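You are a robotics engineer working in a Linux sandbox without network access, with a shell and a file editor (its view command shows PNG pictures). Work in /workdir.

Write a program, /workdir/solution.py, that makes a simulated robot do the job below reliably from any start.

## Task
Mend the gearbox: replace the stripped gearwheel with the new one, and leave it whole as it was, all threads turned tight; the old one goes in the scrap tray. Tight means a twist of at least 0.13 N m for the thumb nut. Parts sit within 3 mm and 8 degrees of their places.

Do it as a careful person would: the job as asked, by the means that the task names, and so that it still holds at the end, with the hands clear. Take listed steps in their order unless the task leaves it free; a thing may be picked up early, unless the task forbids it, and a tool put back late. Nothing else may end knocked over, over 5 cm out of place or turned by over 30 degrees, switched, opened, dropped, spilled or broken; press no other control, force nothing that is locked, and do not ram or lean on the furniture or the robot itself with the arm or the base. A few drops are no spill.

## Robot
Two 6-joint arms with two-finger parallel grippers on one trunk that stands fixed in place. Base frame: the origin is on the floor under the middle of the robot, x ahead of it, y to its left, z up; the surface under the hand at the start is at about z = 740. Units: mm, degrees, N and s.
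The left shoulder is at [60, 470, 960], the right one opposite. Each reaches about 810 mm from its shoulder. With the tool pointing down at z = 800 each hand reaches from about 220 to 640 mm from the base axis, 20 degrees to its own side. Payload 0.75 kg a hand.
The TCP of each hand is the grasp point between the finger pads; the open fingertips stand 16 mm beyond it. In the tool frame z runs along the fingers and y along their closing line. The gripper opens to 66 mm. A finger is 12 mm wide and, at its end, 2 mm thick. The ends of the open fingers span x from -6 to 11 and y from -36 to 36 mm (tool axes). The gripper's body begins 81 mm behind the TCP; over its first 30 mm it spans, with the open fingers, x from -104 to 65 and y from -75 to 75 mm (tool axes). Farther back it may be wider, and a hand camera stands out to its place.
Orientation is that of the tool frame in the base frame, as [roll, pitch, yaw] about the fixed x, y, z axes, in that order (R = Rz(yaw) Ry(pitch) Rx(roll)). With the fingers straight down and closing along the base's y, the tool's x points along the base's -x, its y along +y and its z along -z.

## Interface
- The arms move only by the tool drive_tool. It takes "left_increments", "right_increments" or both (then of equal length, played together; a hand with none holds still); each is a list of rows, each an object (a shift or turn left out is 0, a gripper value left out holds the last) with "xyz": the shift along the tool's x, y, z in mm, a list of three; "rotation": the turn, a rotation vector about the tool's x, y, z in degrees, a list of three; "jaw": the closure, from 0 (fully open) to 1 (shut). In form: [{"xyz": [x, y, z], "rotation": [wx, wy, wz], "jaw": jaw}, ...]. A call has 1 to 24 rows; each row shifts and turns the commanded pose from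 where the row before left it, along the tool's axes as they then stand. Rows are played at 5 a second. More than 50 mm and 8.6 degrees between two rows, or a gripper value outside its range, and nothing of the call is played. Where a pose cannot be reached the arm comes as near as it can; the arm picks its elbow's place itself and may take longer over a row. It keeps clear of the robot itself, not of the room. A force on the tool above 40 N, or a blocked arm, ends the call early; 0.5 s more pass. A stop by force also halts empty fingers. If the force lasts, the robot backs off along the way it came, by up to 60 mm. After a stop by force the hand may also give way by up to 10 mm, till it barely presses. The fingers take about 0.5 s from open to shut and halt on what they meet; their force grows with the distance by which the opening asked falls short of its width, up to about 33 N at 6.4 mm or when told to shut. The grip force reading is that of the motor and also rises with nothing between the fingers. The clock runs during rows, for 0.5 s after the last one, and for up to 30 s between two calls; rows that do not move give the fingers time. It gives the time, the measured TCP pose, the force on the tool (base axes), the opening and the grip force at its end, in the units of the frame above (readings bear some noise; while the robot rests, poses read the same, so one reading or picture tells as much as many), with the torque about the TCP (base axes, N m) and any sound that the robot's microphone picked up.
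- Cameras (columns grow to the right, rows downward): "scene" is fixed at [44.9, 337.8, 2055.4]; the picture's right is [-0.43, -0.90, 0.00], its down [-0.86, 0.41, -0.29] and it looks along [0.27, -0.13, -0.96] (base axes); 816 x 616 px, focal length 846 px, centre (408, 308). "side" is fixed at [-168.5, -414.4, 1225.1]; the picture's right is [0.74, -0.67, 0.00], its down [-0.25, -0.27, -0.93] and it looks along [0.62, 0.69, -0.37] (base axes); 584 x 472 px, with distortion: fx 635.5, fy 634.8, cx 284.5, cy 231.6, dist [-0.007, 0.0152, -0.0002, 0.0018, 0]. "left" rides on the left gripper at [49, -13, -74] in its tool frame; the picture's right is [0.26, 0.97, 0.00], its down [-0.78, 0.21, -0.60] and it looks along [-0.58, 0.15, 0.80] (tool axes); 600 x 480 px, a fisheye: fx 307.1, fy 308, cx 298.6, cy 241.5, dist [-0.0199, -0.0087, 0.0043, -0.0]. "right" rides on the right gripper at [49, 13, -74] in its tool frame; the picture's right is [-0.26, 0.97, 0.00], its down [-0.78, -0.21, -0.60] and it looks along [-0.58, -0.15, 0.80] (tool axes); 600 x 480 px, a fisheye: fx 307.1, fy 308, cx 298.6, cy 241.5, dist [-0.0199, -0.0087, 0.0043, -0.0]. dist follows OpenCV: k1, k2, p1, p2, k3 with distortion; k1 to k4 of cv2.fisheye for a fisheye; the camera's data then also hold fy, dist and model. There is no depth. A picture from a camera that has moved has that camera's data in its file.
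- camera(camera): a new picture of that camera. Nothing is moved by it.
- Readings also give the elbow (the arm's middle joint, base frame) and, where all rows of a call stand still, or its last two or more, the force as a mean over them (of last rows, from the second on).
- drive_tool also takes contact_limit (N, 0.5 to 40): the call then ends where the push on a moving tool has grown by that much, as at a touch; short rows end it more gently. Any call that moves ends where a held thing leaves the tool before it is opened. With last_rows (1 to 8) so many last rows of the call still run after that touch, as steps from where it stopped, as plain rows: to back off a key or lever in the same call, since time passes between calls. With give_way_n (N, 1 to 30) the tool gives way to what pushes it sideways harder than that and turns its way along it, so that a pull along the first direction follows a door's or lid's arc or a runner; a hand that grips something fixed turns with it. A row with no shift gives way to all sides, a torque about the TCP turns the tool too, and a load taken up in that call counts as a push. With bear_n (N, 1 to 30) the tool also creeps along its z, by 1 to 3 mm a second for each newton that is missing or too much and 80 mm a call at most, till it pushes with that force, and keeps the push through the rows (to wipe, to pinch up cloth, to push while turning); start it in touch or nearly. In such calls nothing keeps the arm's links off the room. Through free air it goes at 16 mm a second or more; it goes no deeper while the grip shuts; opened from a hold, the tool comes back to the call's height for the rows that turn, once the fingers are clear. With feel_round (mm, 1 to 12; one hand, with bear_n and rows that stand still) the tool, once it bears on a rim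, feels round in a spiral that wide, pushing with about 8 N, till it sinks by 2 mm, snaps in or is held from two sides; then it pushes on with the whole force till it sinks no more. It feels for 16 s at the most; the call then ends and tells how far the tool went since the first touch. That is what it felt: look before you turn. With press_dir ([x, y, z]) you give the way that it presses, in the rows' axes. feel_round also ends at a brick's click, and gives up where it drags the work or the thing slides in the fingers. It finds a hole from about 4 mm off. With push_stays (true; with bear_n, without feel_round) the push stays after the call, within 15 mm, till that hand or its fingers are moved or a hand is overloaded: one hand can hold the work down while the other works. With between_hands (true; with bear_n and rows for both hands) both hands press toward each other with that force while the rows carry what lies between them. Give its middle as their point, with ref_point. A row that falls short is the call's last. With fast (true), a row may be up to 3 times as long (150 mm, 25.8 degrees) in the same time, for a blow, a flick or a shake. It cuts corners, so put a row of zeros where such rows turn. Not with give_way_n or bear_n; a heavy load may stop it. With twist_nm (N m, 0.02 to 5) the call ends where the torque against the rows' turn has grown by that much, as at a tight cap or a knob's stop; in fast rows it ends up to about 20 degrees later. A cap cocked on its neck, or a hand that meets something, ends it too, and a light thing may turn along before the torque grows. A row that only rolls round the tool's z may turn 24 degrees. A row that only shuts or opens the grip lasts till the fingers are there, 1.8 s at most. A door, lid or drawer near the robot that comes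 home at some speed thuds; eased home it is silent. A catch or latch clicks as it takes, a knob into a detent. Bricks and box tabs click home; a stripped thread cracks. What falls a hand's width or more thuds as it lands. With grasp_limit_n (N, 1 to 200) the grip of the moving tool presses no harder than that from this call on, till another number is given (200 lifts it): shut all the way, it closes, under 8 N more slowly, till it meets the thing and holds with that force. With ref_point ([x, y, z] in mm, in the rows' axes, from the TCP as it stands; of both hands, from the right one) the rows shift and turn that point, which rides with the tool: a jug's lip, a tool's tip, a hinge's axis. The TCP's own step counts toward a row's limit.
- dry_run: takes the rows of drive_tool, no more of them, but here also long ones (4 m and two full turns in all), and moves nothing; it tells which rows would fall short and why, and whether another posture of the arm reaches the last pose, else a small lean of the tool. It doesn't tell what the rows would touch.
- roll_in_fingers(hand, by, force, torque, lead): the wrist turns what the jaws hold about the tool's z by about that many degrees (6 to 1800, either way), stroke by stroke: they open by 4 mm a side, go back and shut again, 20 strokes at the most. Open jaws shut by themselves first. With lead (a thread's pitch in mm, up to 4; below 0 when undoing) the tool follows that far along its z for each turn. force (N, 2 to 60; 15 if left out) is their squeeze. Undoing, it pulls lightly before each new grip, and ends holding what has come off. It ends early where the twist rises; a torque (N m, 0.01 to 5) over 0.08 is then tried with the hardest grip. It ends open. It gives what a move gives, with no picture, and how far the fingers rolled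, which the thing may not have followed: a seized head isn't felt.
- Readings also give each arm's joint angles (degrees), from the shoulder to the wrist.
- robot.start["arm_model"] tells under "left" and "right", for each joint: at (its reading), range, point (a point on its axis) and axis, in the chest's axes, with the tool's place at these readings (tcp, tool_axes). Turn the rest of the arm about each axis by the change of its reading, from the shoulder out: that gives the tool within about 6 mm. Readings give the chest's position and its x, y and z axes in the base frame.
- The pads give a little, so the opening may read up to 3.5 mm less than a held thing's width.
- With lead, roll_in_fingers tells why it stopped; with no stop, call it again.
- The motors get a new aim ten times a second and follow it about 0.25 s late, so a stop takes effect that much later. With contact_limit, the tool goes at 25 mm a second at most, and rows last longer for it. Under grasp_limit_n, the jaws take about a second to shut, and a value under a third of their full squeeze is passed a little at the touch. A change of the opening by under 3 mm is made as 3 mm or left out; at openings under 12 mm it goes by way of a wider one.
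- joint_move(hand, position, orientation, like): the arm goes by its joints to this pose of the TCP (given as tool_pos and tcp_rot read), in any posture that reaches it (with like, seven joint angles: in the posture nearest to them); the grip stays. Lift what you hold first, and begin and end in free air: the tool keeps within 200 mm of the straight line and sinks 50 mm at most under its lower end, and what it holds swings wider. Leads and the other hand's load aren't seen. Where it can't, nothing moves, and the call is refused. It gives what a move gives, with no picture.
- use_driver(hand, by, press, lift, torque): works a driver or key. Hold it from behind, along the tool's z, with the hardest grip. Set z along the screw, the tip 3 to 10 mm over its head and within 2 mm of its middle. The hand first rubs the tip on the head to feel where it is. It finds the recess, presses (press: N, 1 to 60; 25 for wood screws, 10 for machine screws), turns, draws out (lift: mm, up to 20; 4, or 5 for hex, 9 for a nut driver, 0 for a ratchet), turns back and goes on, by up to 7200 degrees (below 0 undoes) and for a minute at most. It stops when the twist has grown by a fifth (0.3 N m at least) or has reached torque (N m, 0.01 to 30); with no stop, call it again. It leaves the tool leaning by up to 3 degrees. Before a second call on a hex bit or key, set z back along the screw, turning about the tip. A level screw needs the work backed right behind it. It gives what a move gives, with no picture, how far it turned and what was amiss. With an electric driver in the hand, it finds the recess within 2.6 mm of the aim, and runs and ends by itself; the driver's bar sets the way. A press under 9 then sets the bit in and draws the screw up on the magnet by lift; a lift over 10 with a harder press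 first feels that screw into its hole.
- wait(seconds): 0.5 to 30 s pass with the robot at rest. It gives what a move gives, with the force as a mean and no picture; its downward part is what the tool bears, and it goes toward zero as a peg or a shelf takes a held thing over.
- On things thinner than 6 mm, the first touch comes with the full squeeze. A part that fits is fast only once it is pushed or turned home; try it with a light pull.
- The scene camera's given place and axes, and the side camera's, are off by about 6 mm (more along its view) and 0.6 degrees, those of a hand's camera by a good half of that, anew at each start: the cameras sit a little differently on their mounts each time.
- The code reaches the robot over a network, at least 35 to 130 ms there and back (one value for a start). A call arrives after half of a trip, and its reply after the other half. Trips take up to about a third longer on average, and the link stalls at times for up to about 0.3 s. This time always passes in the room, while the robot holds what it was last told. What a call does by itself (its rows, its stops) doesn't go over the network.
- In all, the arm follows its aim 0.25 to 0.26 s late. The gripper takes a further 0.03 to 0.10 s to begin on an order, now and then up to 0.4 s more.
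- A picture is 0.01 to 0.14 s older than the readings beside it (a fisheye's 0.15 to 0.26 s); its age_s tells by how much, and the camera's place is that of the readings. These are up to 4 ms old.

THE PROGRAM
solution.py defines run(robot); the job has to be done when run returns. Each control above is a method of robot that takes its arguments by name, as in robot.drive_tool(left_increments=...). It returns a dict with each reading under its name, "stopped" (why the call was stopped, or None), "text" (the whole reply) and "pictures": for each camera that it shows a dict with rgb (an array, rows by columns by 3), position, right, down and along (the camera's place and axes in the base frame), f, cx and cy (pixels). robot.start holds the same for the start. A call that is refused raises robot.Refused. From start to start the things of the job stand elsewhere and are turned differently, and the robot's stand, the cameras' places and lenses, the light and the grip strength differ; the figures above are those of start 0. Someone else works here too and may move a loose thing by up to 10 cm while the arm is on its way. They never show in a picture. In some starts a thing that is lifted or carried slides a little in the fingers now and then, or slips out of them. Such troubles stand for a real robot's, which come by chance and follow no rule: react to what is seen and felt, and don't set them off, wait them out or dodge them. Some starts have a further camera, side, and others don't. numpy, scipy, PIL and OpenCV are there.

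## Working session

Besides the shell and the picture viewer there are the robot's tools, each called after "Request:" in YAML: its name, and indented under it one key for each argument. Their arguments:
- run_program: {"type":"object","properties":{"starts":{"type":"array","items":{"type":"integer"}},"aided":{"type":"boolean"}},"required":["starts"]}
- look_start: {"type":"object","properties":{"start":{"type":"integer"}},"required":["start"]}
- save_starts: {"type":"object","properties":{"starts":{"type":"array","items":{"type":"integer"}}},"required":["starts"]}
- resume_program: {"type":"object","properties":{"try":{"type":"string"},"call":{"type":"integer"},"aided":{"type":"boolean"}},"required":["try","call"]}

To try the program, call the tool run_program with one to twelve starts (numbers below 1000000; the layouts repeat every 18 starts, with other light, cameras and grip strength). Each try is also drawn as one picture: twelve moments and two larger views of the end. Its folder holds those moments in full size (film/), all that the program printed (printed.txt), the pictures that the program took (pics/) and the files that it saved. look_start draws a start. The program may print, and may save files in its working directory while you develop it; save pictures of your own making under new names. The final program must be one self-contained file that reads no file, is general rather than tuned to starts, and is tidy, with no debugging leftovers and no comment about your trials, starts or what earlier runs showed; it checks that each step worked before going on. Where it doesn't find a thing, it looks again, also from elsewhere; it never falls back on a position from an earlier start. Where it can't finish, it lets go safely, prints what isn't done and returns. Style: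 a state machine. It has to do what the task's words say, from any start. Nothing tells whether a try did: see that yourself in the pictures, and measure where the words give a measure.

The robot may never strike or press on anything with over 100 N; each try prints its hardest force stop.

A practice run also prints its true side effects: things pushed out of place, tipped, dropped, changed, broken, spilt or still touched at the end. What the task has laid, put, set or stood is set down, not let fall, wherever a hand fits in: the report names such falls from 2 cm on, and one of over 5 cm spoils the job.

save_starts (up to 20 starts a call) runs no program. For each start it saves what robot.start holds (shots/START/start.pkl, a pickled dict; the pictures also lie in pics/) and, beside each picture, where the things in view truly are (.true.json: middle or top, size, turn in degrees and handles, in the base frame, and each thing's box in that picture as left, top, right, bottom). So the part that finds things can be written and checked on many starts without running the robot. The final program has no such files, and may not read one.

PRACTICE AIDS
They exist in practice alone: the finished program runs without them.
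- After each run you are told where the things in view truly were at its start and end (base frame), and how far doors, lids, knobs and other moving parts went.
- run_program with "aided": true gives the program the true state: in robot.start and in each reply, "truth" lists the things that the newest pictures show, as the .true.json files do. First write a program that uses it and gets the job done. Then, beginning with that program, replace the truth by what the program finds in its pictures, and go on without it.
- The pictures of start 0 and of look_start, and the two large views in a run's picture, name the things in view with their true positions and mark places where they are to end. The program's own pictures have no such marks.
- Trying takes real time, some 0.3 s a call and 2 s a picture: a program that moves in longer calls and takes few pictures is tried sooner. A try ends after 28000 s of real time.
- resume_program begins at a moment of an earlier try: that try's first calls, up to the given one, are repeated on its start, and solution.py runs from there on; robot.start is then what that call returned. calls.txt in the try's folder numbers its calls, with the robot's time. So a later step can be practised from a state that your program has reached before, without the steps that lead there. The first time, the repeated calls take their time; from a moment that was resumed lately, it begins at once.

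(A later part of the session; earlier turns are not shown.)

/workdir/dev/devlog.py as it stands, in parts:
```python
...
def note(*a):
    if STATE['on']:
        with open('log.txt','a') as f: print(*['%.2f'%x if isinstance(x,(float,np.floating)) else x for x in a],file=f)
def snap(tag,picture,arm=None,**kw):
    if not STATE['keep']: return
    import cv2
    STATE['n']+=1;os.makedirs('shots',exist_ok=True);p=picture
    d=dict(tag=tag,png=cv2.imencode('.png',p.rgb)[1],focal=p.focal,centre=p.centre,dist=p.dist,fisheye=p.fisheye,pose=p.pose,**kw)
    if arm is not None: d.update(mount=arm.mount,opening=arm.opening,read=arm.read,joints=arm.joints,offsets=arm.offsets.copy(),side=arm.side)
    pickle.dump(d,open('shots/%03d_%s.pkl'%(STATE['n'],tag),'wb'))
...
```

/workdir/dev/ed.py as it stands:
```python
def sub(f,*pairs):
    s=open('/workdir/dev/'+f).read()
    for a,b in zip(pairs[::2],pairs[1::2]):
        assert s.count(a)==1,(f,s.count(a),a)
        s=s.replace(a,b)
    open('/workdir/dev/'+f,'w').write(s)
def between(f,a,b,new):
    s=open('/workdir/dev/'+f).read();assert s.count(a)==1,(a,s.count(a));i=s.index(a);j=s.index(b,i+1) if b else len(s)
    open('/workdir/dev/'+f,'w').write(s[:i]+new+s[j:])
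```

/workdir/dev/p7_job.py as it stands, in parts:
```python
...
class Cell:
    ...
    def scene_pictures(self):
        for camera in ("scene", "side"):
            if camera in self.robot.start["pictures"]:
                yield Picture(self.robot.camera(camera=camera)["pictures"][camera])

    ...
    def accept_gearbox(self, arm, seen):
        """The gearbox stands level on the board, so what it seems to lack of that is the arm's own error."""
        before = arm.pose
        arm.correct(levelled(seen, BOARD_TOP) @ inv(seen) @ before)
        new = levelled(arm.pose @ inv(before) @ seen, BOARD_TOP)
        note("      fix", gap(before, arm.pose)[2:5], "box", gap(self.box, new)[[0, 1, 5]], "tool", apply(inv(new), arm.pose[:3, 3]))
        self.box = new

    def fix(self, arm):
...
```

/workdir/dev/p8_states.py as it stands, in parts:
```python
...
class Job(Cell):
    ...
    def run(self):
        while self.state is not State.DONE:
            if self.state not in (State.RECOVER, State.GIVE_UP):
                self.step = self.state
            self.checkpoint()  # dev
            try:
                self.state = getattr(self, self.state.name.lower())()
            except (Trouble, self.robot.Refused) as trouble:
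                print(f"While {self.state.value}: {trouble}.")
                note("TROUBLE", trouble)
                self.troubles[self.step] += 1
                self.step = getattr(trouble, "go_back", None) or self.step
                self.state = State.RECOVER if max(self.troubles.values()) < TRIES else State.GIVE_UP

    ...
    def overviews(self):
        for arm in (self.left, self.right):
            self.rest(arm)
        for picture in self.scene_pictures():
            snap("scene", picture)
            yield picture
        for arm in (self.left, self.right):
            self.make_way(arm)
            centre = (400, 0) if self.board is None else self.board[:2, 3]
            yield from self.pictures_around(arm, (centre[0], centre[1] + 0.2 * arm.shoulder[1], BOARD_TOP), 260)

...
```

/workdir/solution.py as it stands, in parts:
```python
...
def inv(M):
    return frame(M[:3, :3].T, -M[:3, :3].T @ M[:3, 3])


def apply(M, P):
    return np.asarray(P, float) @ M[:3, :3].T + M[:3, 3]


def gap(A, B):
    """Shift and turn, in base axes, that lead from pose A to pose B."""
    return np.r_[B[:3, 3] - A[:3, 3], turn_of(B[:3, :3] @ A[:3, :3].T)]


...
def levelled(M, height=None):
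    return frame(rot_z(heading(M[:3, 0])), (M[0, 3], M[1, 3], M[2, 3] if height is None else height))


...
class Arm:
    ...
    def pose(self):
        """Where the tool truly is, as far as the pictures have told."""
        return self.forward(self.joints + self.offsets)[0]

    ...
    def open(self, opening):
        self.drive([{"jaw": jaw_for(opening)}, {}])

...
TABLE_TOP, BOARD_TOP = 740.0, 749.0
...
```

```bash
cd /workdir/runs; grep -n -i "While\|askew\|slipped" 045_start78/printed.txt 045_start78/log.txt 045_start71/printed.txt | head -30; ls 045_start78 | head -20
```

```text
045_start78/printed.txt:1:While fitting the new gearwheel: the new gearwheel sits askew in the fingers.
045_start78/printed.txt:3:While fitting the new gearwheel: the left arm was stopped: stopped in row 13 (left hand): the held thing left the tool; the commanded pose is now the measured one.
045_start78/printed.txt:4:While fitting the new gearwheel: the new gearwheel sits askew in the fingers.
045_start78/printed.txt:5:While screwing the thumb nuts tight: the left thumb nut sits askew in the fingers.
045_start78/log.txt:182:TROUBLE the new gearwheel sits askew in the fingers
045_start78/log.txt:210:TROUBLE the new gearwheel sits askew in the fingers
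045_start78/log.txt:346:TROUBLE the left thumb nut sits askew in the fingers
045_start71/printed.txt:1:While fitting the new gearwheel: the new gearwheel is not where it was.
045_start71/printed.txt:2:While fitting the new gearwheel: the new gearwheel sits askew in the fingers.
calls.txt
ck_0000_GET_READY.pkl
ck_0016_SURVEY.pkl
ck_0027_DRAW_NEAR.pkl
ck_0069_REMOVE_NUTS.pkl
ck_0205_REMOVE_BAR.pkl
ck_0229_SCRAP_GEAR.pkl
ck_0261_FIT_GEAR.pkl
ck_0280_RECOVER.pkl
ck_0283_FIT_GEAR.pkl
ck_0286_RECOVER.pkl
ck_0292_FIT_GEAR.pkl
ck_0316_RECOVER.pkl
ck_0319_FIT_GEAR.pkl
ck_0340_FIT_BAR.pkl
ck_0373_FIT_NUTS.pkl
ck_0510_RECOVER.pkl
ck_0513_FIT_NUTS.pkl
ck_0643_INSPECT.pkl
ck_0649_PUT_BACK.pkl
```

```bash
cd /workdir/runs; sed -n 165,260p 045_start78/log.txt | cut -c1-200; echo ...; sed -n 325,365p 045_start78/log.txt | cut -c1-200; sed -n 255,345p 045_start78/calls.txt | cut -c1-150
```

```text
   survey (50, 50) [(0.95, array([ 439.32, -120.39]))]
   spot stripped gearwheel 0.80 [  0.17   0.93  -3.64  -0.41  -0.33 142.26]
   in tray [1.45 1.79 0.36]
== FIT_GEAR call 261 clock 467.20
   spot new gearwheel 0.82 [  1.16   0.7    1.74   0.02   0.21 -59.77]
   grasp cost 0.00
   closer 0.87 [-0.02  0.22 -0.12 -0.08  0.33  0.  ]
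   closer 0.80 [ 0.31  0.07 -0.24  0.05 -0.24  0.  ]
   grasp new gearwheel -5.74 0 [ 0.5  -0.01  0.32  0.02 -0.3  -0.08]
   held 0.70 chg [ 1.17 -0.19 -0.01 -0.35  0.73  0.  ] at [ 2.03 -0.04 17.61] 48.00
   held 0.73 chg [-0.09 -0.04  0.05  0.23 -0.23 -0.  ] at [ 1.95 -0.08 17.66] 48.00
   score 0.87
      fix [ 0.55 -0.   -0.2 ] box [1.75 0.18 0.01] tool [ 22.18  -1.66 147.2 ]
   held 0.72 chg [ 0.25  0.09  4.2  -0.35  1.96 -0.  ] at [ 2.19  0.01 21.86] 48.00
   score 0.86
      fix [-0.14  0.14  0.17] box [-1.24  0.61 -0.04] tool [ 18.97   0.   110.31]
   held 0.73 chg [ 0.28 -0.21  2.49  1.05  0.75 -0.06] at [ 2.47 -0.2  24.36] 48.00
TROUBLE the new gearwheel sits askew in the fingers
== RECOVER call 279 clock 496.10
  TRUE [('gearbox bed', [407.0, 78.0, 799.0], -127.0, 0), ('gearwheel', [396.0, 64.0, 842.0], -64.0, 1), ('bearing bar', [372.0, 421.0, 745.0], -8.0, 0), ('thumb nut', [450.0, 324.0, 747.0], -156.0, 0
== FIT_GEAR call 283 clock 501.00
  !! 284 504.80 stopped in row 13 (left hand): the held thing left the tool; the commanded pose is now the measured one []
TROUBLE the left arm was stopped: stopped in row 13 (left hand): the held thing left the tool; the commanded pose is now the measured one
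== RECOVER call 285 clock 505.60
  TRUE [('gearbox bed', [407.0, 78.0, 799.0], -127.0, 0), ('gearwheel', [340.0, 112.0, 757.0], -14.0, 0), ('bearing bar', [372.0, 421.0, 745.0], -8.0, 0), ('thumb nut', [450.0, 324.0, 747.0], -156.0, 
   LOST new gearwheel [404.04  80.49 921.18]
   find box 0.84
      fix [-0.42 -0.17 -0.04] box [ 0.68 -0.85  0.08] tool [ 19.35  -0.07 189.04]
   height new gearwheel -2.27 0.15
== FIT_GEAR call 292 clock 511.60
   fallen new gearwheel [(0.95, array([339., 112., 749.]), 1), (0.94, array([339., 112., 749.]), 1), (0.94, array([339., 112., 749.]), 1)]
   spot left thumb nut 0.78 [  3.32  -7.94   5.37  -0.04  -0.11 -90.26]
   fallen new gearwheel [(0.99, array([339., 111., 750.]), 1), (0.99, array([339., 111., 750.]), 1), (0.99, array([339., 111., 750.]), 1)]
   grasp cost 7.20
   closer 0.79 [ 0.11  0.38 -0.11 -0.09 -0.39  0.01]
   closer 0.83 [ 0.43 -0.08 -0.3   0.09  0.08  0.01]
   grasp new gearwheel -52.13 12 [-0.16 -0.37  1.12 -0.29  0.11  0.06]
   held 0.79 chg [-0.14 -0.01 -0.72  0.01  0.14 -0.  ] at [ 2.1  -0.03 18.69] 48.80
   held 0.80 chg [ 0.02 -0.06 -0.11 -0.01 -0.05  0.  ] at [ 2.12 -0.09 18.58] 48.80
   score 0.79
      fix [0.2  0.07 0.44] box [-2.55  0.03  0.08] tool [ 13.43   0.32 148.7 ]
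   held 0.71 chg [ 0.31  0.27  0.37 -0.92 -0.27  0.19] at [ 2.43  0.19 18.95] 48.40
   score 0.79
      fix [-0.29  0.24 -0.33] box [ 1.53  1.29 -0.16] tool [ 16.41  -0.31 105.1 ]
   held 0.67 chg [ 0.17 -0.01 -0.09  0.08  0.4  -0.03] at [ 2.6   0.18 18.86] 48.40
TROUBLE the new gearwheel sits askew in the fingers
== RECOVER call 315 clock 558.00
  TRUE [('gearbox bed', [407.0, 78.0, 799.0], -127.0, 0), ('gearwheel', [396.0, 64.0, 843.0], -82.0, 1), ('bearing bar', [372.0, 421.0, 745.0], -8.0, 0), ('thumb nut', [450.0, 324.0, 747.0], -156.0, 0
== FIT_GEAR call 319 clock 562.90
   find box 0.84
      fix [ 0.11 -0.27 -0.04] box [ 0.67 -0.88  0.1 ] tool [  1.62  -0.58 189.86]
   held 0.72 chg [ 0.74 -0.02  0.31  0.34 -3.03 -0.01] at [ 3.35  0.15 19.17] 48.40
   score 0.87
      fix [0.16 0.02 0.02] box [-0.16 -0.04  0.05] tool [ 16.1   -0.29 149.94]
   held 0.73 chg [-0.01  0.01  0.06  0.06 -0.06 -0.01] at [ 3.33  0.17 19.23] 48.40
   score 0.82
      fix [-0.24  0.1   0.05] box [-0.51  0.66 -0.1 ] tool [ 17.66  -0.41 107.89]
   held 0.71 chg [-0.03 -0.03  0.04  0.11 -0.03 -0.02] at [ 3.3   0.14 19.27] 48.40
      holes [17.18  1.28 88.13]
      holes [17.18  1.28 88.13]
   held 0.69 chg [ 0.02 -0.13 -0.06  0.47  0.   -0.07] at [ 3.32  0.01 19.21] 48.40
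      holes [16.64 -0.28 79.71]
PROBE 0 (np.float64(4.633223717104329), array([ 0.29, -0.17,  1.13, -0.41, -0.12,  0.23])) -3.79
      holes [16.64 -0.28 79.71]
   held 0.54 chg [-0.33  0.09  0.63 -0.18 -0.73  0.03] at [ 2.99  0.1  19.84] 48.40
      holes [17.24  0.56 59.8 ]
   seated -0.20
      holes [17.24  0.56 59.8 ]
   score 0.80
      fix [0.21 0.03 0.09] box [-0.11 -0.15 -0.06] tool [ 17.67   0.61 115.59]
   height new gearwheel 0.07 0.63
== FIT_BAR call 340 clock 593.10
   spot bearing bar 0.85 [ -2.24   0.21   0.97   0.97  -0.25 179.62]
   grasp cost 9.99
   closer 0.85 [ 0.59 -0.06 -0.14  0.69 -0.18  0.13]
   closer 0.83 [ 0.81  0.09  0.01  0.25 -0.23 -0.01]
   grasp bearing bar -9.25 0 [ 0.48 -0.62 -0.43 -0.07  0.06 -0.04]
   held 0.80 chg [-0.07 -0.45 -0.02 -0.46 -0.1   0.02] at [ 1.57  0.3  16.55] 21.10
   held 0.79 chg [-0.01 -0.02  0.04  0.04 -0.01 -0.  ] at [ 1.56  0.28 16.59] 21.10
   score 0.71
      fix [-0.24  0.2   0.06] box [0.39 0.9  0.16] tool [  4.08  24.15 149.07]
   held 0.81 chg [ 0.72 -0.39 -1.05  0.39  0.53 -0.24] at [ 2.28 -0.11 15.54] 21.10
   score 0.75
      fix [ 0.45 -0.39  0.33] box [-2.87 -1.26 -0.01] tool [  0.59  24.89 122.72]
   held 0.81 chg [-0.77  0.12  0.92  1.22 -0.33  0.09] at [ 1.51  0.01 16.45] 21.10
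      holes [-61.88   0.21 104.    62.12   0.35 104.02]
      holes [-61.88   0.21 104.    62.12   0.35 104.02]
   held 0.83 chg [ 0.52 -0.08 -0.66 -0.93  0.32 -0.09] at [ 2.03 -0.07 15.79] 21.10
      holes [-62.76  -0.9   97.17  61.23  -0.54  96.02]
PROBE 0 (np.float64(3.018812815276547), array([-0.3 ,  0.24, -0.49,  0.11,  0.16,  0.07])) -3.83
      holes [-62.76  -0.9   97.17  61.23  -0.54  96.02]
   held 0.81 chg [-0.47  0.09  0.62  0.88 -0.03  0.06] at [ 1.56  0.02 16.41] 21.10
      holes [-61.94   0.44  77.4   62.06   0.73  77.16]
   seated 0.40
      holes [-61.94   0.44  77.4   62.06   0.73  77.16]
   score 0.78
...
   height right thumb nut -0.38 0.64
   felt 12 [-0.03  0.01 -0.02 -0.04 -0.02 -0.02 -0.03 -0.02 -0.01 -0.   -0.01  0.02 -0.01 -0.01 -0.01 -0.02  0.07] [[0.16 0.43 0.21 0.05 0.2  0.21 0.14 0.24 0.33 0.37 0.34 0.51 0.32 0.29 0.28 0.23 0.9
 [0.04 0.   0.01 0.   0.02 0.05 0.05 0.03 0.02 0.04 0.02 0.07 0.04 0.02 0.03 0.04 0.11]]
   score 0.77
      fix [1.84 0.18 0.93] box [-4.22  0.21 -0.16] tool [ 61.27  -0.87 109.96]
   height right thumb nut -0.47 0.83
   felt 3 [0.04 0.11 0.12 0.17 0.21 0.26] [[0.65 1.17 1.28 1.6  1.82 2.16]
 [0.14 0.16 0.19 0.21 0.29 0.33]]
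   spot left thumb nut 0.88 [   2.05    1.     -2.42    0.34    0.68 -180.  ]
   grasp cost 0.00
   closer 0.76 [ 0.02  0.76  1.57  0.08 -0.04 -0.  ]
   closer 0.69 [-2.17  0.73  4.32  0.93  0.38  0.01]
   grasp left thumb nut -20.90 0 [-0.15 -0.57 -0.09 -0.1   0.15 -0.04]
   held 0.89 chg [-2.25 -0.16  4.24  0.41  0.54 -0.01] at [-0.74  0.15 23.74] 25.40
   held 0.87 chg [-0.3  -0.08  0.29  0.5  -0.48 -0.01] at [-1.04  0.07 24.03] 25.40
   score 0.83
      fix [-0.08  0.34 -0.27] box [ 0.91  3.91 -0.36] tool [-59.76   0.87 154.32]
   held 0.75 chg [ 0.43 -0.2   2.64  0.16 -0.04 -0.  ] at [-0.6  -0.13 26.68] 25.40
   score 0.78
      fix [-0.34 -0.01  0.22] box [-1.83 -0.55 -0.1 ] tool [-64.22  -0.22 132.08]
   held 0.87 chg [-0.08  0.07  0.19 -0.08 -0.1  -0.  ] at [-0.69 -0.06 26.87] 25.40
TROUBLE the left thumb nut sits askew in the fingers
== RECOVER call 509 clock 849.30
  TRUE [('gearbox bed', [403.0, 80.0, 799.0], -131.0, 0), ('gearwheel', [392.0, 67.0, 817.0], -69.0, 0), ('bearing bar', [403.0, 80.0, 831.0], -131.0, 0), ('thumb nut', [446.0, 128.0, 861.0], -176.0, 
== FIT_NUTS call 513 clock 853.60
   find box 0.84
      fix [ 0.05 -0.3   0.05] box [ 0.28 -2.34  0.04] tool [  0.33  -2.56 190.75]
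   held 0.79 chg [-0.12 -0.06 -0.06  0.3  -0.44 -0.  ] at [-0.81 -0.12 26.8 ] 25.40
parking left thumb nut [448.  327.9 740. ] 33.33
parking left thumb nut [448.  327.9 740. ] 33.33
parking left thumb nut [448.  327.9 740. ] 33.33
   held 0.91 chg [-0.41  0.27  0.67 -0.58 -0.36 -0.01] at [-1.22  0.14 27.47] 25.40
   set down left thumb nut -20.10 0 0.41 [ 0.14  0.59 -0.37  0.41  1.3   0.  ]
   spot left thumb nut 0.86 [  0.04  -0.81   0.65  -0.64   0.61 179.24]
   grasp cost 0.00
   closer 0.67 [-0.48  0.36  1.67  0.09 -0.1   0.  ]
   closer 0.67 [-2.28  0.45  2.54  0.41  0.68  0.  ]
   grasp left thumb nut -20.13 0 [ 0.57 -0.26  0.15 -0.08 -0.18 -0.04]
   held 0.87 chg [-2.62  0.23  3.88 -0.49  0.33  0.  ] at [-0.93  0.2  23.63] 25.40
   held 0.88 chg [-0.3  -0.01  0.32  0.16 -0.39  0.  ] at [-1.23  0.19 23.95] 25.40
   score 0.82
255 458.1 s drive_tool
256 460.9 s drive_tool
257 461.7 s drive_tool
258 462.8 s drive_tool
259 464.8 s drive_tool
260 467.2 s drive_tool
261 467.3 s camera
262 471.6 s drive_tool
263 474.6 s drive_tool
264 474.7 s camera
265 477.1 s drive_tool
266 477.1 s camera
267 479.2 s drive_tool
268 479.2 s camera
269 481.5 s drive_tool
270 482.9 s drive_tool
271 484.8 s drive_tool
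272 484.9 s camera
273 486.5 s drive_tool
274 486.6 s camera
275 489.1 s drive_tool
276 493.8 s drive_tool
277 493.9 s camera
278 496.1 s drive_tool
279 496.1 s camera
280 496.6 s camera
281 499.2 s drive_tool
282 500.0 s drive_tool
283 501.0 s drive_tool
284 504.8 s drive_tool
285 505.6 s joint_move
286 505.7 s camera
287 506.5 s drive_tool
288 507.6 s drive_tool
289 509.0 s drive_tool
290 509.1 s camera
291 510.7 s drive_tool
292 511.6 s drive_tool
293 513.6 s drive_tool
294 513.7 s camera
295 524.2 s drive_tool
296 526.2 s drive_tool
297 526.3 s camera
298 532.0 s drive_tool
299 535.7 s drive_tool
300 537.6 s drive_tool
301 537.7 s camera
302 539.7 s drive_tool
303 539.8 s camera
304 542.1 s drive_tool
305 543.6 s drive_tool
306 545.2 s drive_tool
307 547.3 s drive_tool
308 547.4 s camera
309 549.0 s drive_tool
310 549.0 s camera
311 551.6 s drive_tool
312 555.8 s drive_tool
313 555.9 s camera
314 558.0 s drive_tool
315 558.0 s camera
316 558.5 s camera
317 561.1 s drive_tool
318 561.9 s drive_tool
319 562.9 s drive_tool
320 564.2 s drive_tool
321 568.4 s drive_tool
322 568.5 s camera
323 569.1 s camera
324 573.1 s drive_tool
325 573.2 s camera
326 575.3 s drive_tool
327 575.4 s camera
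328 577.2 s drive_tool
329 578.8 s drive_tool
330 580.3 s drive_tool
331 581.9 s drive_tool
332 583.5 s drive_tool
333 585.7 s drive_tool
334 585.8 s camera
335 589.0 s drive_tool
336 589.1 s camera
337 590.1 s drive_tool
338 591.1 s drive_tool
339 593.1 s drive_tool
340 593.1 s camera
341 595.2 s drive_tool
342 600.0 s drive_tool
343 600.1 s camera
344 602.9 s drive_tool
345 602.9 s camera
```

```bash
cd /workdir/dev; mkdir -p old/v045; cp p[0-9]_*.py old/v045/; python - <<'E'
from ed import sub
sub('p7_job.py','''        new = levelled(arm.pose @ inv(before) @ seen, BOARD_TOP)
        note("      fix", gap(before, arm.pose)[2:5], "box", gap(self.box, new)[[0, 1, 5]], "tool", apply(inv(new), arm.pose[:3, 3]))
        self.box = new
''','''        old = self.box  # dev
        self.box = levelled(arm.pose @ inv(before) @ seen, BOARD_TOP)
        note("      fix", gap(before, arm.pose)[2:5], "box", gap(old, self.box)[[0, 1, 5]], "tool", apply(inv(self.box), arm.pose[:3, 3]))
''')
sub('p8_states.py','''        for picture in self.scene_pictures():
            snap("scene", picture)
            yield picture
''','''        yield from self.scene_pictures()
''',
'''except (Trouble, self.robot.Refused) as trouble:''','''except (Trouble, self.robot.Refused, np.linalg.LinAlgError) as trouble:''')
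E
python build.py; cd ..; python -m pyflakes solution.py 2>/dev/null; python -c "import ast;ast.parse(open('solution.py').read())"; grep -n -i "trial\|debug\|start [0-9]\|truth\|open(\"\|pickle\|note(\|snap(" solution.py; cp solution.py dev/cand_046.py; md5sum solution.py
```

```text
/workdir/solution.py 1976 lines
34285ec51194b1743fabfe3f306fed78  solution.py
```

Request:
run_program:
  starts: [79,80,81,82,83,84,85,86,87,88,89,90]

```text
start 79: the program ran to its end; ended at 873 s after 523 calls; force stops 0; side effects: none; picture: runs/046_start79/film.png
truly, at the start (base frame, mm): gearbox bed middle [347.0, 99.0, 799.0], turned -55.0 degrees; idler gear middle [337.0, 113.0, 809.0], turned -55.0 degrees; gearwheel middle [501.0, 230.0, 757.0], turned -21.0 degrees; bearing bar middle [347.0, 99.0, 831.0], turned -55.0 degrees; thumb nut middle [311.0, 149.0, 843.0], turned -55.0 degrees; thumb nut middle [383.0, 48.0, 843.0], turned -55.0 degrees; stripped gearwheel middle [357.0, 85.0, 817.0], turned -55.0 degrees; scrap top [341.0, -84.0, 753.0], turned 92.0 degrees; scrap tray middle [341.0, -84.0, 760.0], turned 92.0 degrees; gearbox work board middle [352.0, 70.0, 744.0], turned -101.0 degrees; gearbox leaflet middle [695.0, 15.0, 873.0], turned -96.0 degrees
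truly, at the end (base frame, mm): gearbox bed middle [343.0, 107.0, 799.0], turned -57.0 degrees; idler gear middle [334.0, 121.0, 809.0], turned -57.0 degrees; gearwheel middle [352.0, 92.0, 817.0], turned 26.0 degrees; bearing bar middle [343.0, 107.0, 831.0], turned -58.0 degrees; thumb nut middle [310.0, 159.0, 843.0], turned 35.0 degrees; thumb nut middle [376.0, 54.0, 843.0], turned -110.0 degrees; stripped gearwheel middle [333.0, -72.0, 761.0], turned -65.0 degrees; scrap top [341.0, -84.0, 753.0], turned 92.0 degrees; blue club t-shirt middle [464.0, -465.0, 775.0], its own corners (two of the hem, then the upper outer ends) [[489.0, -525.0, 741.0], [441.0, -474.0, 741.0], [475.0, -359.0, 741.0], [503.0, -440.0, 741.0]], the middle of its top edge [486.0, -449.0, 817.0], 17% lying open; tape measure middle [650.0, 554.0, 773.0], turned -115.0 degrees
The gearbox is mended, and the stripped gearwheel lies in the scrap tray.

start 80: the program ran to its end; ended at 1040 s after 636 calls; force stops 0; side effects: none; picture: runs/046_start80/film.png
truly, at the start (base frame, mm): gearbox bed middle [427.0, 67.0, 799.0], turned -89.0 degrees; idler gear middle [427.0, 84.0, 809.0], turned -89.0 degrees; gearwheel middle [412.0, 219.0, 757.0], turned -49.0 degrees; bearing bar middle [427.0, 67.0, 831.0], turned -89.0 degrees; thumb nut middle [426.0, 129.0, 843.0], turned -89.0 degrees; thumb nut middle [429.0, 5.0, 843.0], turned -89.0 degrees; stripped gearwheel middle [428.0, 50.0, 817.0], turned -89.0 degrees; scrap top [472.0, -92.0, 753.0], turned 166.0 degrees; scrap tray middle [472.0, -92.0, 760.0], turned 166.0 degrees; gearbox work board middle [430.0, 41.0, 744.0], turned -92.0 degrees; blue club t-shirt middle [514.0, -415.0, 775.0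], its own corners (two of the hem, then the upper outer ends) [[539.0, -474.0, 741.0], [491.0, -424.0, 741.0], [525.0, -309.0, 741.0], [553.0, -390.0, 741.0]], the middle of its top edge [536.0, -399.0, 817.0], 17% lying open; gearbox leaflet middle [722.0, 85.0, 873.0], turned -83.0 degrees
truly, at the end (base frame, mm): gearbox bed middle [423.0, 69.0, 799.0], turned -89.0 degrees; idler gear middle [422.0, 86.0, 809.0], turned -89.0 degrees; gearwheel middle [423.0, 52.0, 817.0], turned 136.0 degrees; bearing bar middle [423.0, 69.0, 831.0], turned -89.0 degrees; thumb nut middle [421.0, 131.0, 843.0], turned 28.0 degrees; thumb nut middle [424.0, 7.0, 843.0], turned 158.0 degrees; stripped gearwheel middle [476.0, -94.0, 761.0], turned -156.0 degrees; scrap top [473.0, -93.0, 753.0], turned 166.0 degrees; blue club t-shirt middle [514.0, -415.0, 775.0], its own corners (two of the hem, then the upper outer ends) [[539.0, -474.0, 741.0], [491.0, -424.0, 741.0], [525.0, -309.0, 741.0], [553.0, -390.0, 741.0]], the middle of its top edge [536.0, -399.0, 817.0], 17% lying open
The gearbox is mended, and the stripped gearwheel lies in the scrap tray.

start 81: the program ran to its end; ended at 945 s after 563 calls; force stops 0; side effects: none; picture: runs/046_start81/film.png
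truly, at the start (base frame, mm): gearbox bed middle [402.0, 69.0, 799.0], turned -81.0 degrees; idler gear middle [400.0, 86.0, 809.0], turned -81.0 degrees; gearwheel middle [550.0, 230.0, 757.0], turned 35.0 degrees; bearing bar middle [402.0, 69.0, 831.0], turned -81.0 degrees; thumb nut middle [393.0, 130.0, 843.0], turned -81.0 degrees; thumb nut middle [411.0, 8.0, 843.0], turned -81.0 degrees; stripped gearwheel middle [405.0, 52.0, 817.0], turned -81.0 degrees; scrap top [457.0, -85.0, 753.0], turned -96.0 degrees; scrap tray middle [457.0, -85.0, 760.0], turned -96.0 degrees; gearbox work board middle [434.0, 86.0, 744.0], turned -96.0 degrees
truly, at the end (base frame, mm): gearbox bed middle [396.0, 69.0, 799.0], turned -82.0 degrees; idler gear middle [394.0, 86.0, 809.0], turned -82.0 degrees; gearwheel middle [399.0, 52.0, 817.0], turned 68.0 degrees; bearing bar middle [397.0, 69.0, 831.0], turned -82.0 degrees; thumb nut middle [387.0, 130.0, 843.0], turned 150.0 degrees; thumb nut middle [405.0, 7.0, 843.0], turned -31.0 degrees; stripped gearwheel middle [460.0, -82.0, 761.0], turned -126.0 degrees; scrap top [457.0, -85.0, 753.0], turned -96.0 degrees; blue club t-shirt middle [514.0, -415.0, 775.0], its own corners (two of the hem, then the upper outer ends) [[538.0, -475.0, 741.0], [491.0, -424.0, 741.0], [525.0, -309.0, 741.0], [553.0, -390.0, 741.0]], the middle of its top edge [536.0, -399.0, 817.0], 17% lying open
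The gearbox is mended, and the stripped gearwheel lies in the scrap tray.

start 82: the program ran to its end; ended at 1138 s after 686 calls; force stops 0; side effects: none; picture: runs/046_start82/film.png
truly, at the start (base frame, mm): gearbox bed middle [412.0, 81.0, 799.0], turned -68.0 degrees; idler gear middle [406.0, 96.0, 809.0], turned -68.0 degrees; gearwheel middle [543.0, 60.0, 757.0], turned -173.0 degrees; bearing bar middle [412.0, 81.0, 831.0], turned -68.0 degrees; thumb nut middle [389.0, 138.0, 843.0], turned -68.0 degrees; thumb nut middle [435.0, 23.0, 843.0], turned -68.0 degrees; stripped gearwheel middle [419.0, 65.0, 817.0], turned -68.0 degrees; scrap top [448.0, -94.0, 753.0], turned 33.0 degrees; scrap tray middle [448.0, -94.0, 760.0], turned 33.0 degrees; gearbox work board middle [431.0, 48.0, 744.0], turned -95.0 degrees; blue club t-shirt middle [514.0, -415.0, 775.0], its own corners (two of the hem, then the upper outer ends) [[539.0, -474.0, 741.0], [491.0, -424.0, 741.0], [525.0, -309.0, 741.0], [553.0, -390.0, 741.0]], the middle of its top edge [536.0, -399.0, 817.0], 17% lying open
truly, at the end (base frame, mm): gearbox bed middle [408.0, 85.0, 799.0], turned -69.0 degrees; idler gear middle [402.0, 101.0, 809.0], turned -69.0 degrees; gearwheel middle [415.0, 70.0, 817.0], turned -170.0 degrees; bearing bar middle [409.0, 85.0, 831.0], turned -69.0 degrees; thumb nut middle [386.0, 143.0, 843.0], turned -122.0 degrees; thumb nut middle [431.0, 27.0, 843.0], turned -138.0 degrees; stripped gearwheel middle [446.0, -95.0, 761.0], turned -113.0 degrees; scrap top [449.0, -94.0, 753.0], turned 33.0 degrees; blue club t-shirt middle [514.0, -415.0, 775.0], its own corners (two of the hem, then the upper outer ends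) [[539.0, -474.0, 741.0], [491.0, -424.0, 741.0], [525.0, -309.0, 741.0], [553.0, -390.0, 741.0]], the middle of its top edge [536.0, -399.0, 817.0], 17% lying open
While screwing the thumb nuts tight: the left thumb nut is not where it was.
The gearbox is mended, and the stripped gearwheel lies in the scrap tray.

start 83: the program ran to its end; ended at 1290 s after 783 calls; force stops 0; side effects: none; picture: runs/046_start83/film.png
truly, at the start (base frame, mm): gearbox bed middle [407.0, 74.0, 799.0], turned -104.0 degrees; idler gear middle [411.0, 91.0, 809.0], turned -104.0 degrees; gearwheel middle [510.0, 122.0, 757.0], turned -79.0 degrees; bearing bar middle [406.0, 74.0, 831.0], turned -104.0 degrees; thumb nut middle [422.0, 134.0, 843.0], turned -104.0 degrees; thumb nut middle [391.0, 14.0, 843.0], turned -104.0 degrees; stripped gearwheel middle [402.0, 58.0, 817.0], turned -104.0 degrees; scrap top [459.0, -111.0, 753.0], turned -93.0 degrees; scrap tray middle [459.0, -111.0, 760.0], turned -93.0 degrees; gearbox work board middle [428.0, 59.0, 744.0], turned -93.0 degrees; blue club t-shirt middle [514.0, -415.0, 775.0], its own corners (two of the hem, then the upper outer ends) [[538.0, -475.0, 741.0], [491.0, -424.0, 741.0], [525.0, -309.0, 741.0], [553.0, -390.0, 741.0]], the middle of its top edge [536.0, -399.0, 817.0], 17% lying open
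truly, at the end (base frame, mm): gearbox bed middle [406.0, 75.0, 799.0], turned -103.0 degrees; idler gear middle [409.0, 91.0, 809.0], turned -104.0 degrees; gearwheel middle [401.0, 58.0, 817.0], turned -77.0 degrees; bearing bar middle [406.0, 75.0, 831.0], turned -104.0 degrees; thumb nut middle [420.0, 135.0, 843.0], turned 14.0 degrees; thumb nut middle [391.0, 14.0, 843.0], turned 155.0 degrees; stripped gearwheel middle [459.0, -110.0, 761.0], turned -118.0 degrees; scrap top [460.0, -110.0, 753.0], turned -93.0 degrees; blue club t-shirt middle [514.0, -415.0, 775.0], its own corners (two of the hem, then the upper outer ends) [[538.0, -475.0, 741.0], [491.0, -424.0, 741.0], [525.0, -309.0, 741.0], [553.0, -390.0, 741.0]], the middle of its top edge [536.0, -399.0, 817.0], 17% lying open
While screwing the thumb nuts tight: the left thumb nut sits askew in the fingers.
While screwing the thumb nuts tight: the left arm was stopped: stopped in row 8 (left hand): the held thing left the tool; the commanded pose is now the measured one.
The gearbox is mended, and the stripped gearwheel lies in the scrap tray.

start 84: the program ran to its end; ended at 921 s after 567 calls; force stops 0; side effects: none; picture: runs/046_start84/film.png
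truly, at the start (base frame, mm): gearbox bed middle [384.0, 77.0, 799.0], turned -83.0 degrees; idler gear middle [382.0, 94.0, 809.0], turned -83.0 degrees; gearwheel middle [411.0, 267.0, 757.0], turned 91.0 degrees; bearing bar middle [384.0, 77.0, 831.0], turned -83.0 degrees; thumb nut middle [377.0, 139.0, 843.0], turned -83.0 degrees; thumb nut middle [392.0, 16.0, 843.0], turned -83.0 degrees; stripped gearwheel middle [386.0, 60.0, 817.0], turned -83.0 degrees; scrap top [398.0, -131.0, 753.0], turned -100.0 degrees; scrap tray middle [398.0, -131.0, 760.0], turned -100.0 degrees; gearbox work board middle [389.0, 42.0, 744.0], turned -100.0 degrees; gearbox leaflet middle [671.0, 192.0, 873.0], turned -90.0 degrees
truly, at the end (base frame, mm): gearbox bed middle [383.0, 77.0, 799.0], turned -83.0 degrees; idler gear middle [381.0, 94.0, 809.0], turned -83.0 degrees; gearwheel middle [385.0, 60.0, 817.0], turned 35.0 degrees; bearing bar middle [383.0, 78.0, 831.0], turned -83.0 degrees; thumb nut middle [376.0, 139.0, 843.0], turned -162.0 degrees; thumb nut middle [390.0, 16.0, 843.0], turned 54.0 degrees; stripped gearwheel middle [402.0, -129.0, 761.0], turned -115.0 degrees; scrap top [402.0, -131.0, 753.0], turned -100.0 degrees; blue club t-shirt middle [464.0, -415.0, 775.0], its own corners (two of the hem, then the upper outer ends) [[489.0, -475.0, 741.0], [441.0, -424.0, 741.0], [475.0, -309.0, 741.0], [503.0, -390.0, 741.0]], the middle of its top edge [486.0, -399.0, 817.0], 17% lying open; scrap tray middle [402.0, -131.0, 760.0], turned -100.0 degrees; tape measure middle [650.0, 604.0, 773.0], turned -115.0 degrees
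The gearbox is mended, and the stripped gearwheel lies in the scrap tray.

start 85: the program ran to its end; ended at 1078 s after 691 calls; force stops 0; side effects: none; picture: runs/046_start85/film.png
truly, at the start (base frame, mm): gearbox bed middle [386.0, -8.0, 799.0], turned -121.0 degrees; idler gear middle [395.0, 7.0, 809.0], turned -121.0 degrees; gearwheel middle [422.0, 205.0, 757.0], turned 141.0 degrees; bearing bar middle [386.0, -8.0, 831.0], turned -121.0 degrees; thumb nut middle [418.0, 46.0, 843.0], turned -121.0 degrees; thumb nut middle [354.0, -61.0, 843.0], turned -121.0 degrees; stripped gearwheel middle [377.0, -22.0, 817.0], turned -121.0 degrees; scrap top [395.0, -168.0, 753.0], turned 6.0 degrees; scrap tray middle [395.0, -168.0, 760.0], turned 6.0 degrees; gearbox work board middle [421.0, -19.0, 744.0], turned -91.0 degrees; gearbox leaflet middle [684.0, 8.0, 873.0], turned -83.0 degrees; blue club t-shirt middle [464.0, -465.0, 775.0], its own corners (two of the hem, then the upper outer ends) [[488.0, -525.0, 741.0], [441.0, -474.0, 741.0], [475.0, -359.0, 741.0], [503.0, -440.0, 741.0]], the middle of its top edge [486.0, -449.0, 817.0], 17% lying open
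truly, at the end (base frame, mm): gearbox bed middle [381.0, 1.0, 799.0], turned -121.0 degrees; idler gear middle [391.0, 15.0, 809.0], turned -121.0 degrees; gearwheel middle [373.0, -14.0, 817.0], turned 51.0 degrees; bearing bar middle [382.0, 1.0, 831.0], turned -121.0 degrees; thumb nut middle [414.0, 54.0, 843.0], turned 81.0 degrees; thumb nut middle [349.0, -52.0, 843.0], turned 84.0 degrees; stripped gearwheel middle [395.0, -164.0, 761.0], turned -141.0 degrees; scrap top [396.0, -169.0, 753.0], turned 6.0 degrees; blue club t-shirt middle [464.0, -465.0, 775.0], its own corners (two of the hem, then the upper outer ends) [[488.0, -525.0, 741.0], [441.0, -474.0, 741.0], [475.0, -359.0, 741.0], [503.0, -440.0, 741.0]], the middle of its top edge [486.0, -449.0, 817.0], 17% lying open; scrap tray middle [396.0, -169.0, 760.0], turned 6.0 degrees; tape measure middle [650.0, 554.0, 773.0], turned -115.0 degrees
The gearbox is mended, and the stripped gearwheel lies in the scrap tray.

start 86: the program ran to its end; ended at 1042 s after 645 calls; force stops 0; side effects: none; picture: runs/046_start86/film.png
truly, at the start (base frame, mm): gearbox bed middle [368.0, 118.0, 799.0], turned -82.0 degrees; idler gear middle [366.0, 135.0, 809.0], turned -82.0 degrees; gearwheel middle [478.0, 288.0, 757.0], turned 34.0 degrees; bearing bar middle [368.0, 118.0, 831.0], turned -82.0 degrees; thumb nut middle [360.0, 180.0, 843.0], turned -82.0 degrees; thumb nut middle [376.0, 57.0, 843.0], turned -82.0 degrees; stripped gearwheel middle [370.0, 102.0, 817.0], turned -82.0 degrees; scrap top [500.0, -20.0, 753.0], turned -113.0 degrees; gearbox work board middle [416.0, 57.0, 744.0], turned -88.0 degrees; scrap tray middle [500.0, -20.0, 760.0],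 turned -113.0 degrees
truly, at the end (base frame, mm): gearbox bed middle [359.0, 116.0, 799.0], turned -82.0 degrees; idler gear middle [357.0, 133.0, 809.0], turned -82.0 degrees; gearwheel middle [361.0, 99.0, 817.0], turned 140.0 degrees; bearing bar middle [359.0, 116.0, 831.0], turned -82.0 degrees; thumb nut middle [351.0, 178.0, 843.0], turned 34.0 degrees; thumb nut middle [367.0, 55.0, 843.0], turned -113.0 degrees; stripped gearwheel middle [493.0, -34.0, 761.0], turned -142.0 degrees; scrap top [502.0, -26.0, 753.0], turned -112.0 degrees; blue club t-shirt middle [564.0, -465.0, 775.0], its own corners (two of the hem, then the upper outer ends) [[588.0, -525.0, 741.0], [541.0, -474.0, 741.0], [575.0, -359.0, 741.0], [603.0, -440.0, 741.0]], the middle of its top edge [586.0, -449.0, 817.0], 17% lying open
The gearbox is mended, and the stripped gearwheel lies in the scrap tray.

start 87: the program ran to its end; ended at 985 s after 573 calls; force stops 0; side effects: none; picture: runs/046_start87/film.png
truly, at the start (base frame, mm): gearbox bed middle [348.0, 40.0, 799.0], turned -87.0 degrees; idler gear middle [347.0, 57.0, 809.0], turned -87.0 degrees; gearwheel middle [456.0, 52.0, 757.0], turned -11.0 degrees; bearing bar middle [348.0, 40.0, 831.0], turned -87.0 degrees; thumb nut middle [345.0, 102.0, 843.0], turned -87.0 degrees; thumb nut middle [351.0, -22.0, 843.0], turned -87.0 degrees; stripped gearwheel middle [349.0, 23.0, 817.0], turned -87.0 degrees; scrap top [373.0, -165.0, 753.0], turned -99.0 degrees; scrap tray middle [373.0, -165.0, 760.0], turned -99.0 degrees; gearbox work board middle [360.0, 7.0, 744.0], turned -99.0 degrees; gearbox leaflet middle [666.0, 25.0, 873.0], turned -99.0 degrees
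truly, at the end (base frame, mm): gearbox bed middle [345.0, 41.0, 799.0], turned -87.0 degrees; idler gear middle [345.0, 58.0, 809.0], turned -88.0 degrees; gearwheel middle [346.0, 24.0, 817.0], turned 8.0 degrees; bearing bar middle [346.0, 41.0, 831.0], turned -87.0 degrees; thumb nut middle [343.0, 103.0, 843.0], turned 150.0 degrees; thumb nut middle [348.0, -20.0, 843.0], turned -169.0 degrees; stripped gearwheel middle [393.0, -178.0, 761.0], turned -105.0 degrees; scrap top [392.0, -179.0, 753.0], turned -97.0 degrees; blue club t-shirt middle [464.0, -465.0, 775.0], its own corners (two of the hem, then the upper outer ends) [[488.0, -525.0, 741.0], [441.0, -474.0, 741.0], [475.0, -359.0, 741.0], [503.0, -440.0, 741.0]], the middle of its top edge [486.0, -449.0, 817.0], 17% lying open; scrap tray middle [392.0, -179.0, 760.0], turned -97.0 degrees; tape measure middle [650.0, 554.0, 773.0], turned -115.0 degrees
The gearbox is mended, and the stripped gearwheel lies in the scrap tray.

start 88: the program ran to its end; ended at 985 s after 613 calls; force stops 0; side effects: none; picture: runs/046_start88/film.png
truly, at the start (base frame, mm): gearbox bed middle [355.0, 87.0, 799.0], turned -70.0 degrees; idler gear middle [349.0, 103.0, 809.0], turned -70.0 degrees; gearwheel middle [410.0, 245.0, 757.0], turned 40.0 degrees; bearing bar middle [355.0, 87.0, 831.0], turned -70.0 degrees; thumb nut middle [334.0, 146.0, 843.0], turned -70.0 degrees; thumb nut middle [376.0, 29.0, 843.0], turned -70.0 degrees; stripped gearwheel middle [361.0, 71.0, 817.0], turned -70.0 degrees; scrap top [349.0, -108.0, 753.0], turned -14.0 degrees; scrap tray middle [349.0, -108.0, 760.0], turned -14.0 degrees; gearbox work board middle [325.0, 53.0, 744.0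], turned -87.0 degrees; gearbox leaflet middle [662.0, 47.0, 873.0], turned -85.0 degrees; blue club t-shirt middle [464.0, -415.0, 775.0], its own corners (two of the hem, then the upper outer ends) [[488.0, -475.0, 741.0], [441.0, -424.0, 741.0], [475.0, -309.0, 741.0], [503.0, -390.0, 741.0]], the middle of its top edge [486.0, -399.0, 817.0], 17% lying open
truly, at the end (base frame, mm): gearbox bed middle [348.0, 93.0, 799.0], turned -77.0 degrees; idler gear middle [344.0, 110.0, 809.0], turned -77.0 degrees; gearwheel middle [351.0, 77.0, 817.0], turned 149.0 degrees; bearing bar middle [348.0, 94.0, 831.0], turned -78.0 degrees; thumb nut middle [335.0, 154.0, 843.0], turned -159.0 degrees; thumb nut middle [361.0, 33.0, 843.0], turned -105.0 degrees; stripped gearwheel middle [345.0, -99.0, 761.0], turned -81.0 degrees; scrap top [349.0, -108.0, 753.0], turned -14.0 degrees; blue club t-shirt middle [464.0, -415.0, 775.0], its own corners (two of the hem, then the upper outer ends) [[488.0, -475.0, 741.0], [441.0, -424.0, 741.0], [475.0, -309.0, 741.0], [503.0, -390.0, 741.0]], the middle of its top edge [486.0, -399.0, 817.0], 17% lying open; scrap tray middle [349.0, -108.0, 760.0], turned -14.0 degrees; tape measure middle [650.0, 604.0, 773.0], turned -115.0 degrees
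The gearbox is mended, and the stripped gearwheel lies in the scrap tray.

start 89: the program ran to its end; ended at 962 s after 594 calls; force stops 0; side effects: none; picture: runs/046_start89/film.png
truly, at the start (base frame, mm): gearbox bed middle [326.0, 200.0, 799.0], turned -86.0 degrees; idler gear middle [325.0, 217.0, 809.0], turned -86.0 degrees; gearwheel middle [436.0, 254.0, 757.0], turned -82.0 degrees; bearing bar middle [326.0, 200.0, 831.0], turned -86.0 degrees; thumb nut middle [322.0, 262.0, 843.0], turned -86.0 degrees; thumb nut middle [330.0, 138.0, 843.0], turned -86.0 degrees; stripped gearwheel middle [327.0, 183.0, 817.0], turned -86.0 degrees; scrap top [457.0, -46.0, 753.0], turned -12.0 degrees; gearbox work board middle [395.0, 67.0, 744.0], turned -88.0 degrees; scrap tray middle [457.0, -46.0, 760.0], turned -12.0 degrees; gearbox leaflet middle [684.0, 144.0, 873.0], turned -101.0 degrees
truly, at the end (base frame, mm): gearbox bed middle [318.0, 203.0, 799.0], turned -86.0 degrees; idler gear middle [317.0, 220.0, 809.0], turned -86.0 degrees; gearwheel middle [320.0, 186.0, 817.0], turned -73.0 degrees; bearing bar middle [318.0, 204.0, 831.0], turned -86.0 degrees; thumb nut middle [314.0, 265.0, 843.0], turned 23.0 degrees; thumb nut middle [322.0, 141.0, 843.0], turned 156.0 degrees; stripped gearwheel middle [451.0, -37.0, 761.0], turned -61.0 degrees; scrap top [457.0, -46.0, 753.0], turned -12.0 degrees; blue club t-shirt middle [464.0, -465.0, 775.0], its own corners (two of the hem, then the upper outer ends) [[488.0, -525.0, 741.0], [441.0, -474.0, 741.0], [475.0, -359.0, 741.0], [503.0, -440.0, 741.0]], the middle of its top edge [486.0, -449.0, 817.0], 17% lying open; tape measure middle [650.0, 554.0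, 773.0], turned -115.0 degrees
While fitting the bearing bar: the left arm was stopped: stopped in row 7 (left hand): the held thing left the tool; the commanded pose is now the measured one.
The gearbox is mended, and the stripped gearwheel lies in the scrap tray.

start 90: the program ran to its end; ended at 933 s after 580 calls; force stops 0; side effects: none; picture: runs/046_start90/film.png
truly, at the start (base frame, mm): gearbox bed middle [357.0, 122.0, 799.0], turned -65.0 degrees; idler gear middle [350.0, 137.0, 809.0], turned -65.0 degrees; gearwheel middle [414.0, 327.0, 757.0], turned 135.0 degrees; bearing bar middle [357.0, 122.0, 831.0], turned -65.0 degrees; thumb nut middle [330.0, 178.0, 843.0], turned -65.0 degrees; thumb nut middle [383.0, 66.0, 843.0], turned -65.0 degrees; stripped gearwheel middle [364.0, 106.0, 817.0], turned -65.0 degrees; scrap top [445.0, -42.0, 753.0], turned 149.0 degrees; scrap tray middle [445.0, -42.0, 760.0], turned 149.0 degrees; gearbox work board middle [388.0, 107.0, 744.0], turned -81.0 degrees; gearbox leaflet middle [704.0, 207.0, 873.0], turned -97.0 degrees
truly, at the end (base frame, mm): gearbox bed middle [353.0, 129.0, 799.0], turned -69.0 degrees; idler gear middle [347.0, 145.0, 809.0], turned -69.0 degrees; gearwheel middle [359.0, 113.0, 817.0], turned 163.0 degrees; bearing bar middle [354.0, 130.0, 831.0], turned -69.0 degrees; thumb nut middle [331.0, 187.0, 843.0], turned -138.0 degrees; thumb nut middle [376.0, 72.0, 843.0], turned -15.0 degrees; stripped gearwheel middle [439.0, -31.0, 761.0], turned -69.0 degrees; scrap top [445.0, -42.0, 753.0], turned 149.0 degrees; blue club t-shirt middle [514.0, -415.0, 775.0], its own corners (two of the hem, then the upper outer ends) [[538.0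, -475.0, 741.0], [491.0, -424.0, 741.0], [525.0, -309.0, 741.0], [553.0, -390.0, 741.0]], the middle of its top edge [536.0, -399.0, 817.0], 17% lying open; gearbox work board middle [388.0, 107.0, 744.0], turned -81.0 degrees
While fitting the bearing bar: the bearing bar is not where it was.
The gearbox is mended, and the stripped gearwheel lies in the scrap tray.
```

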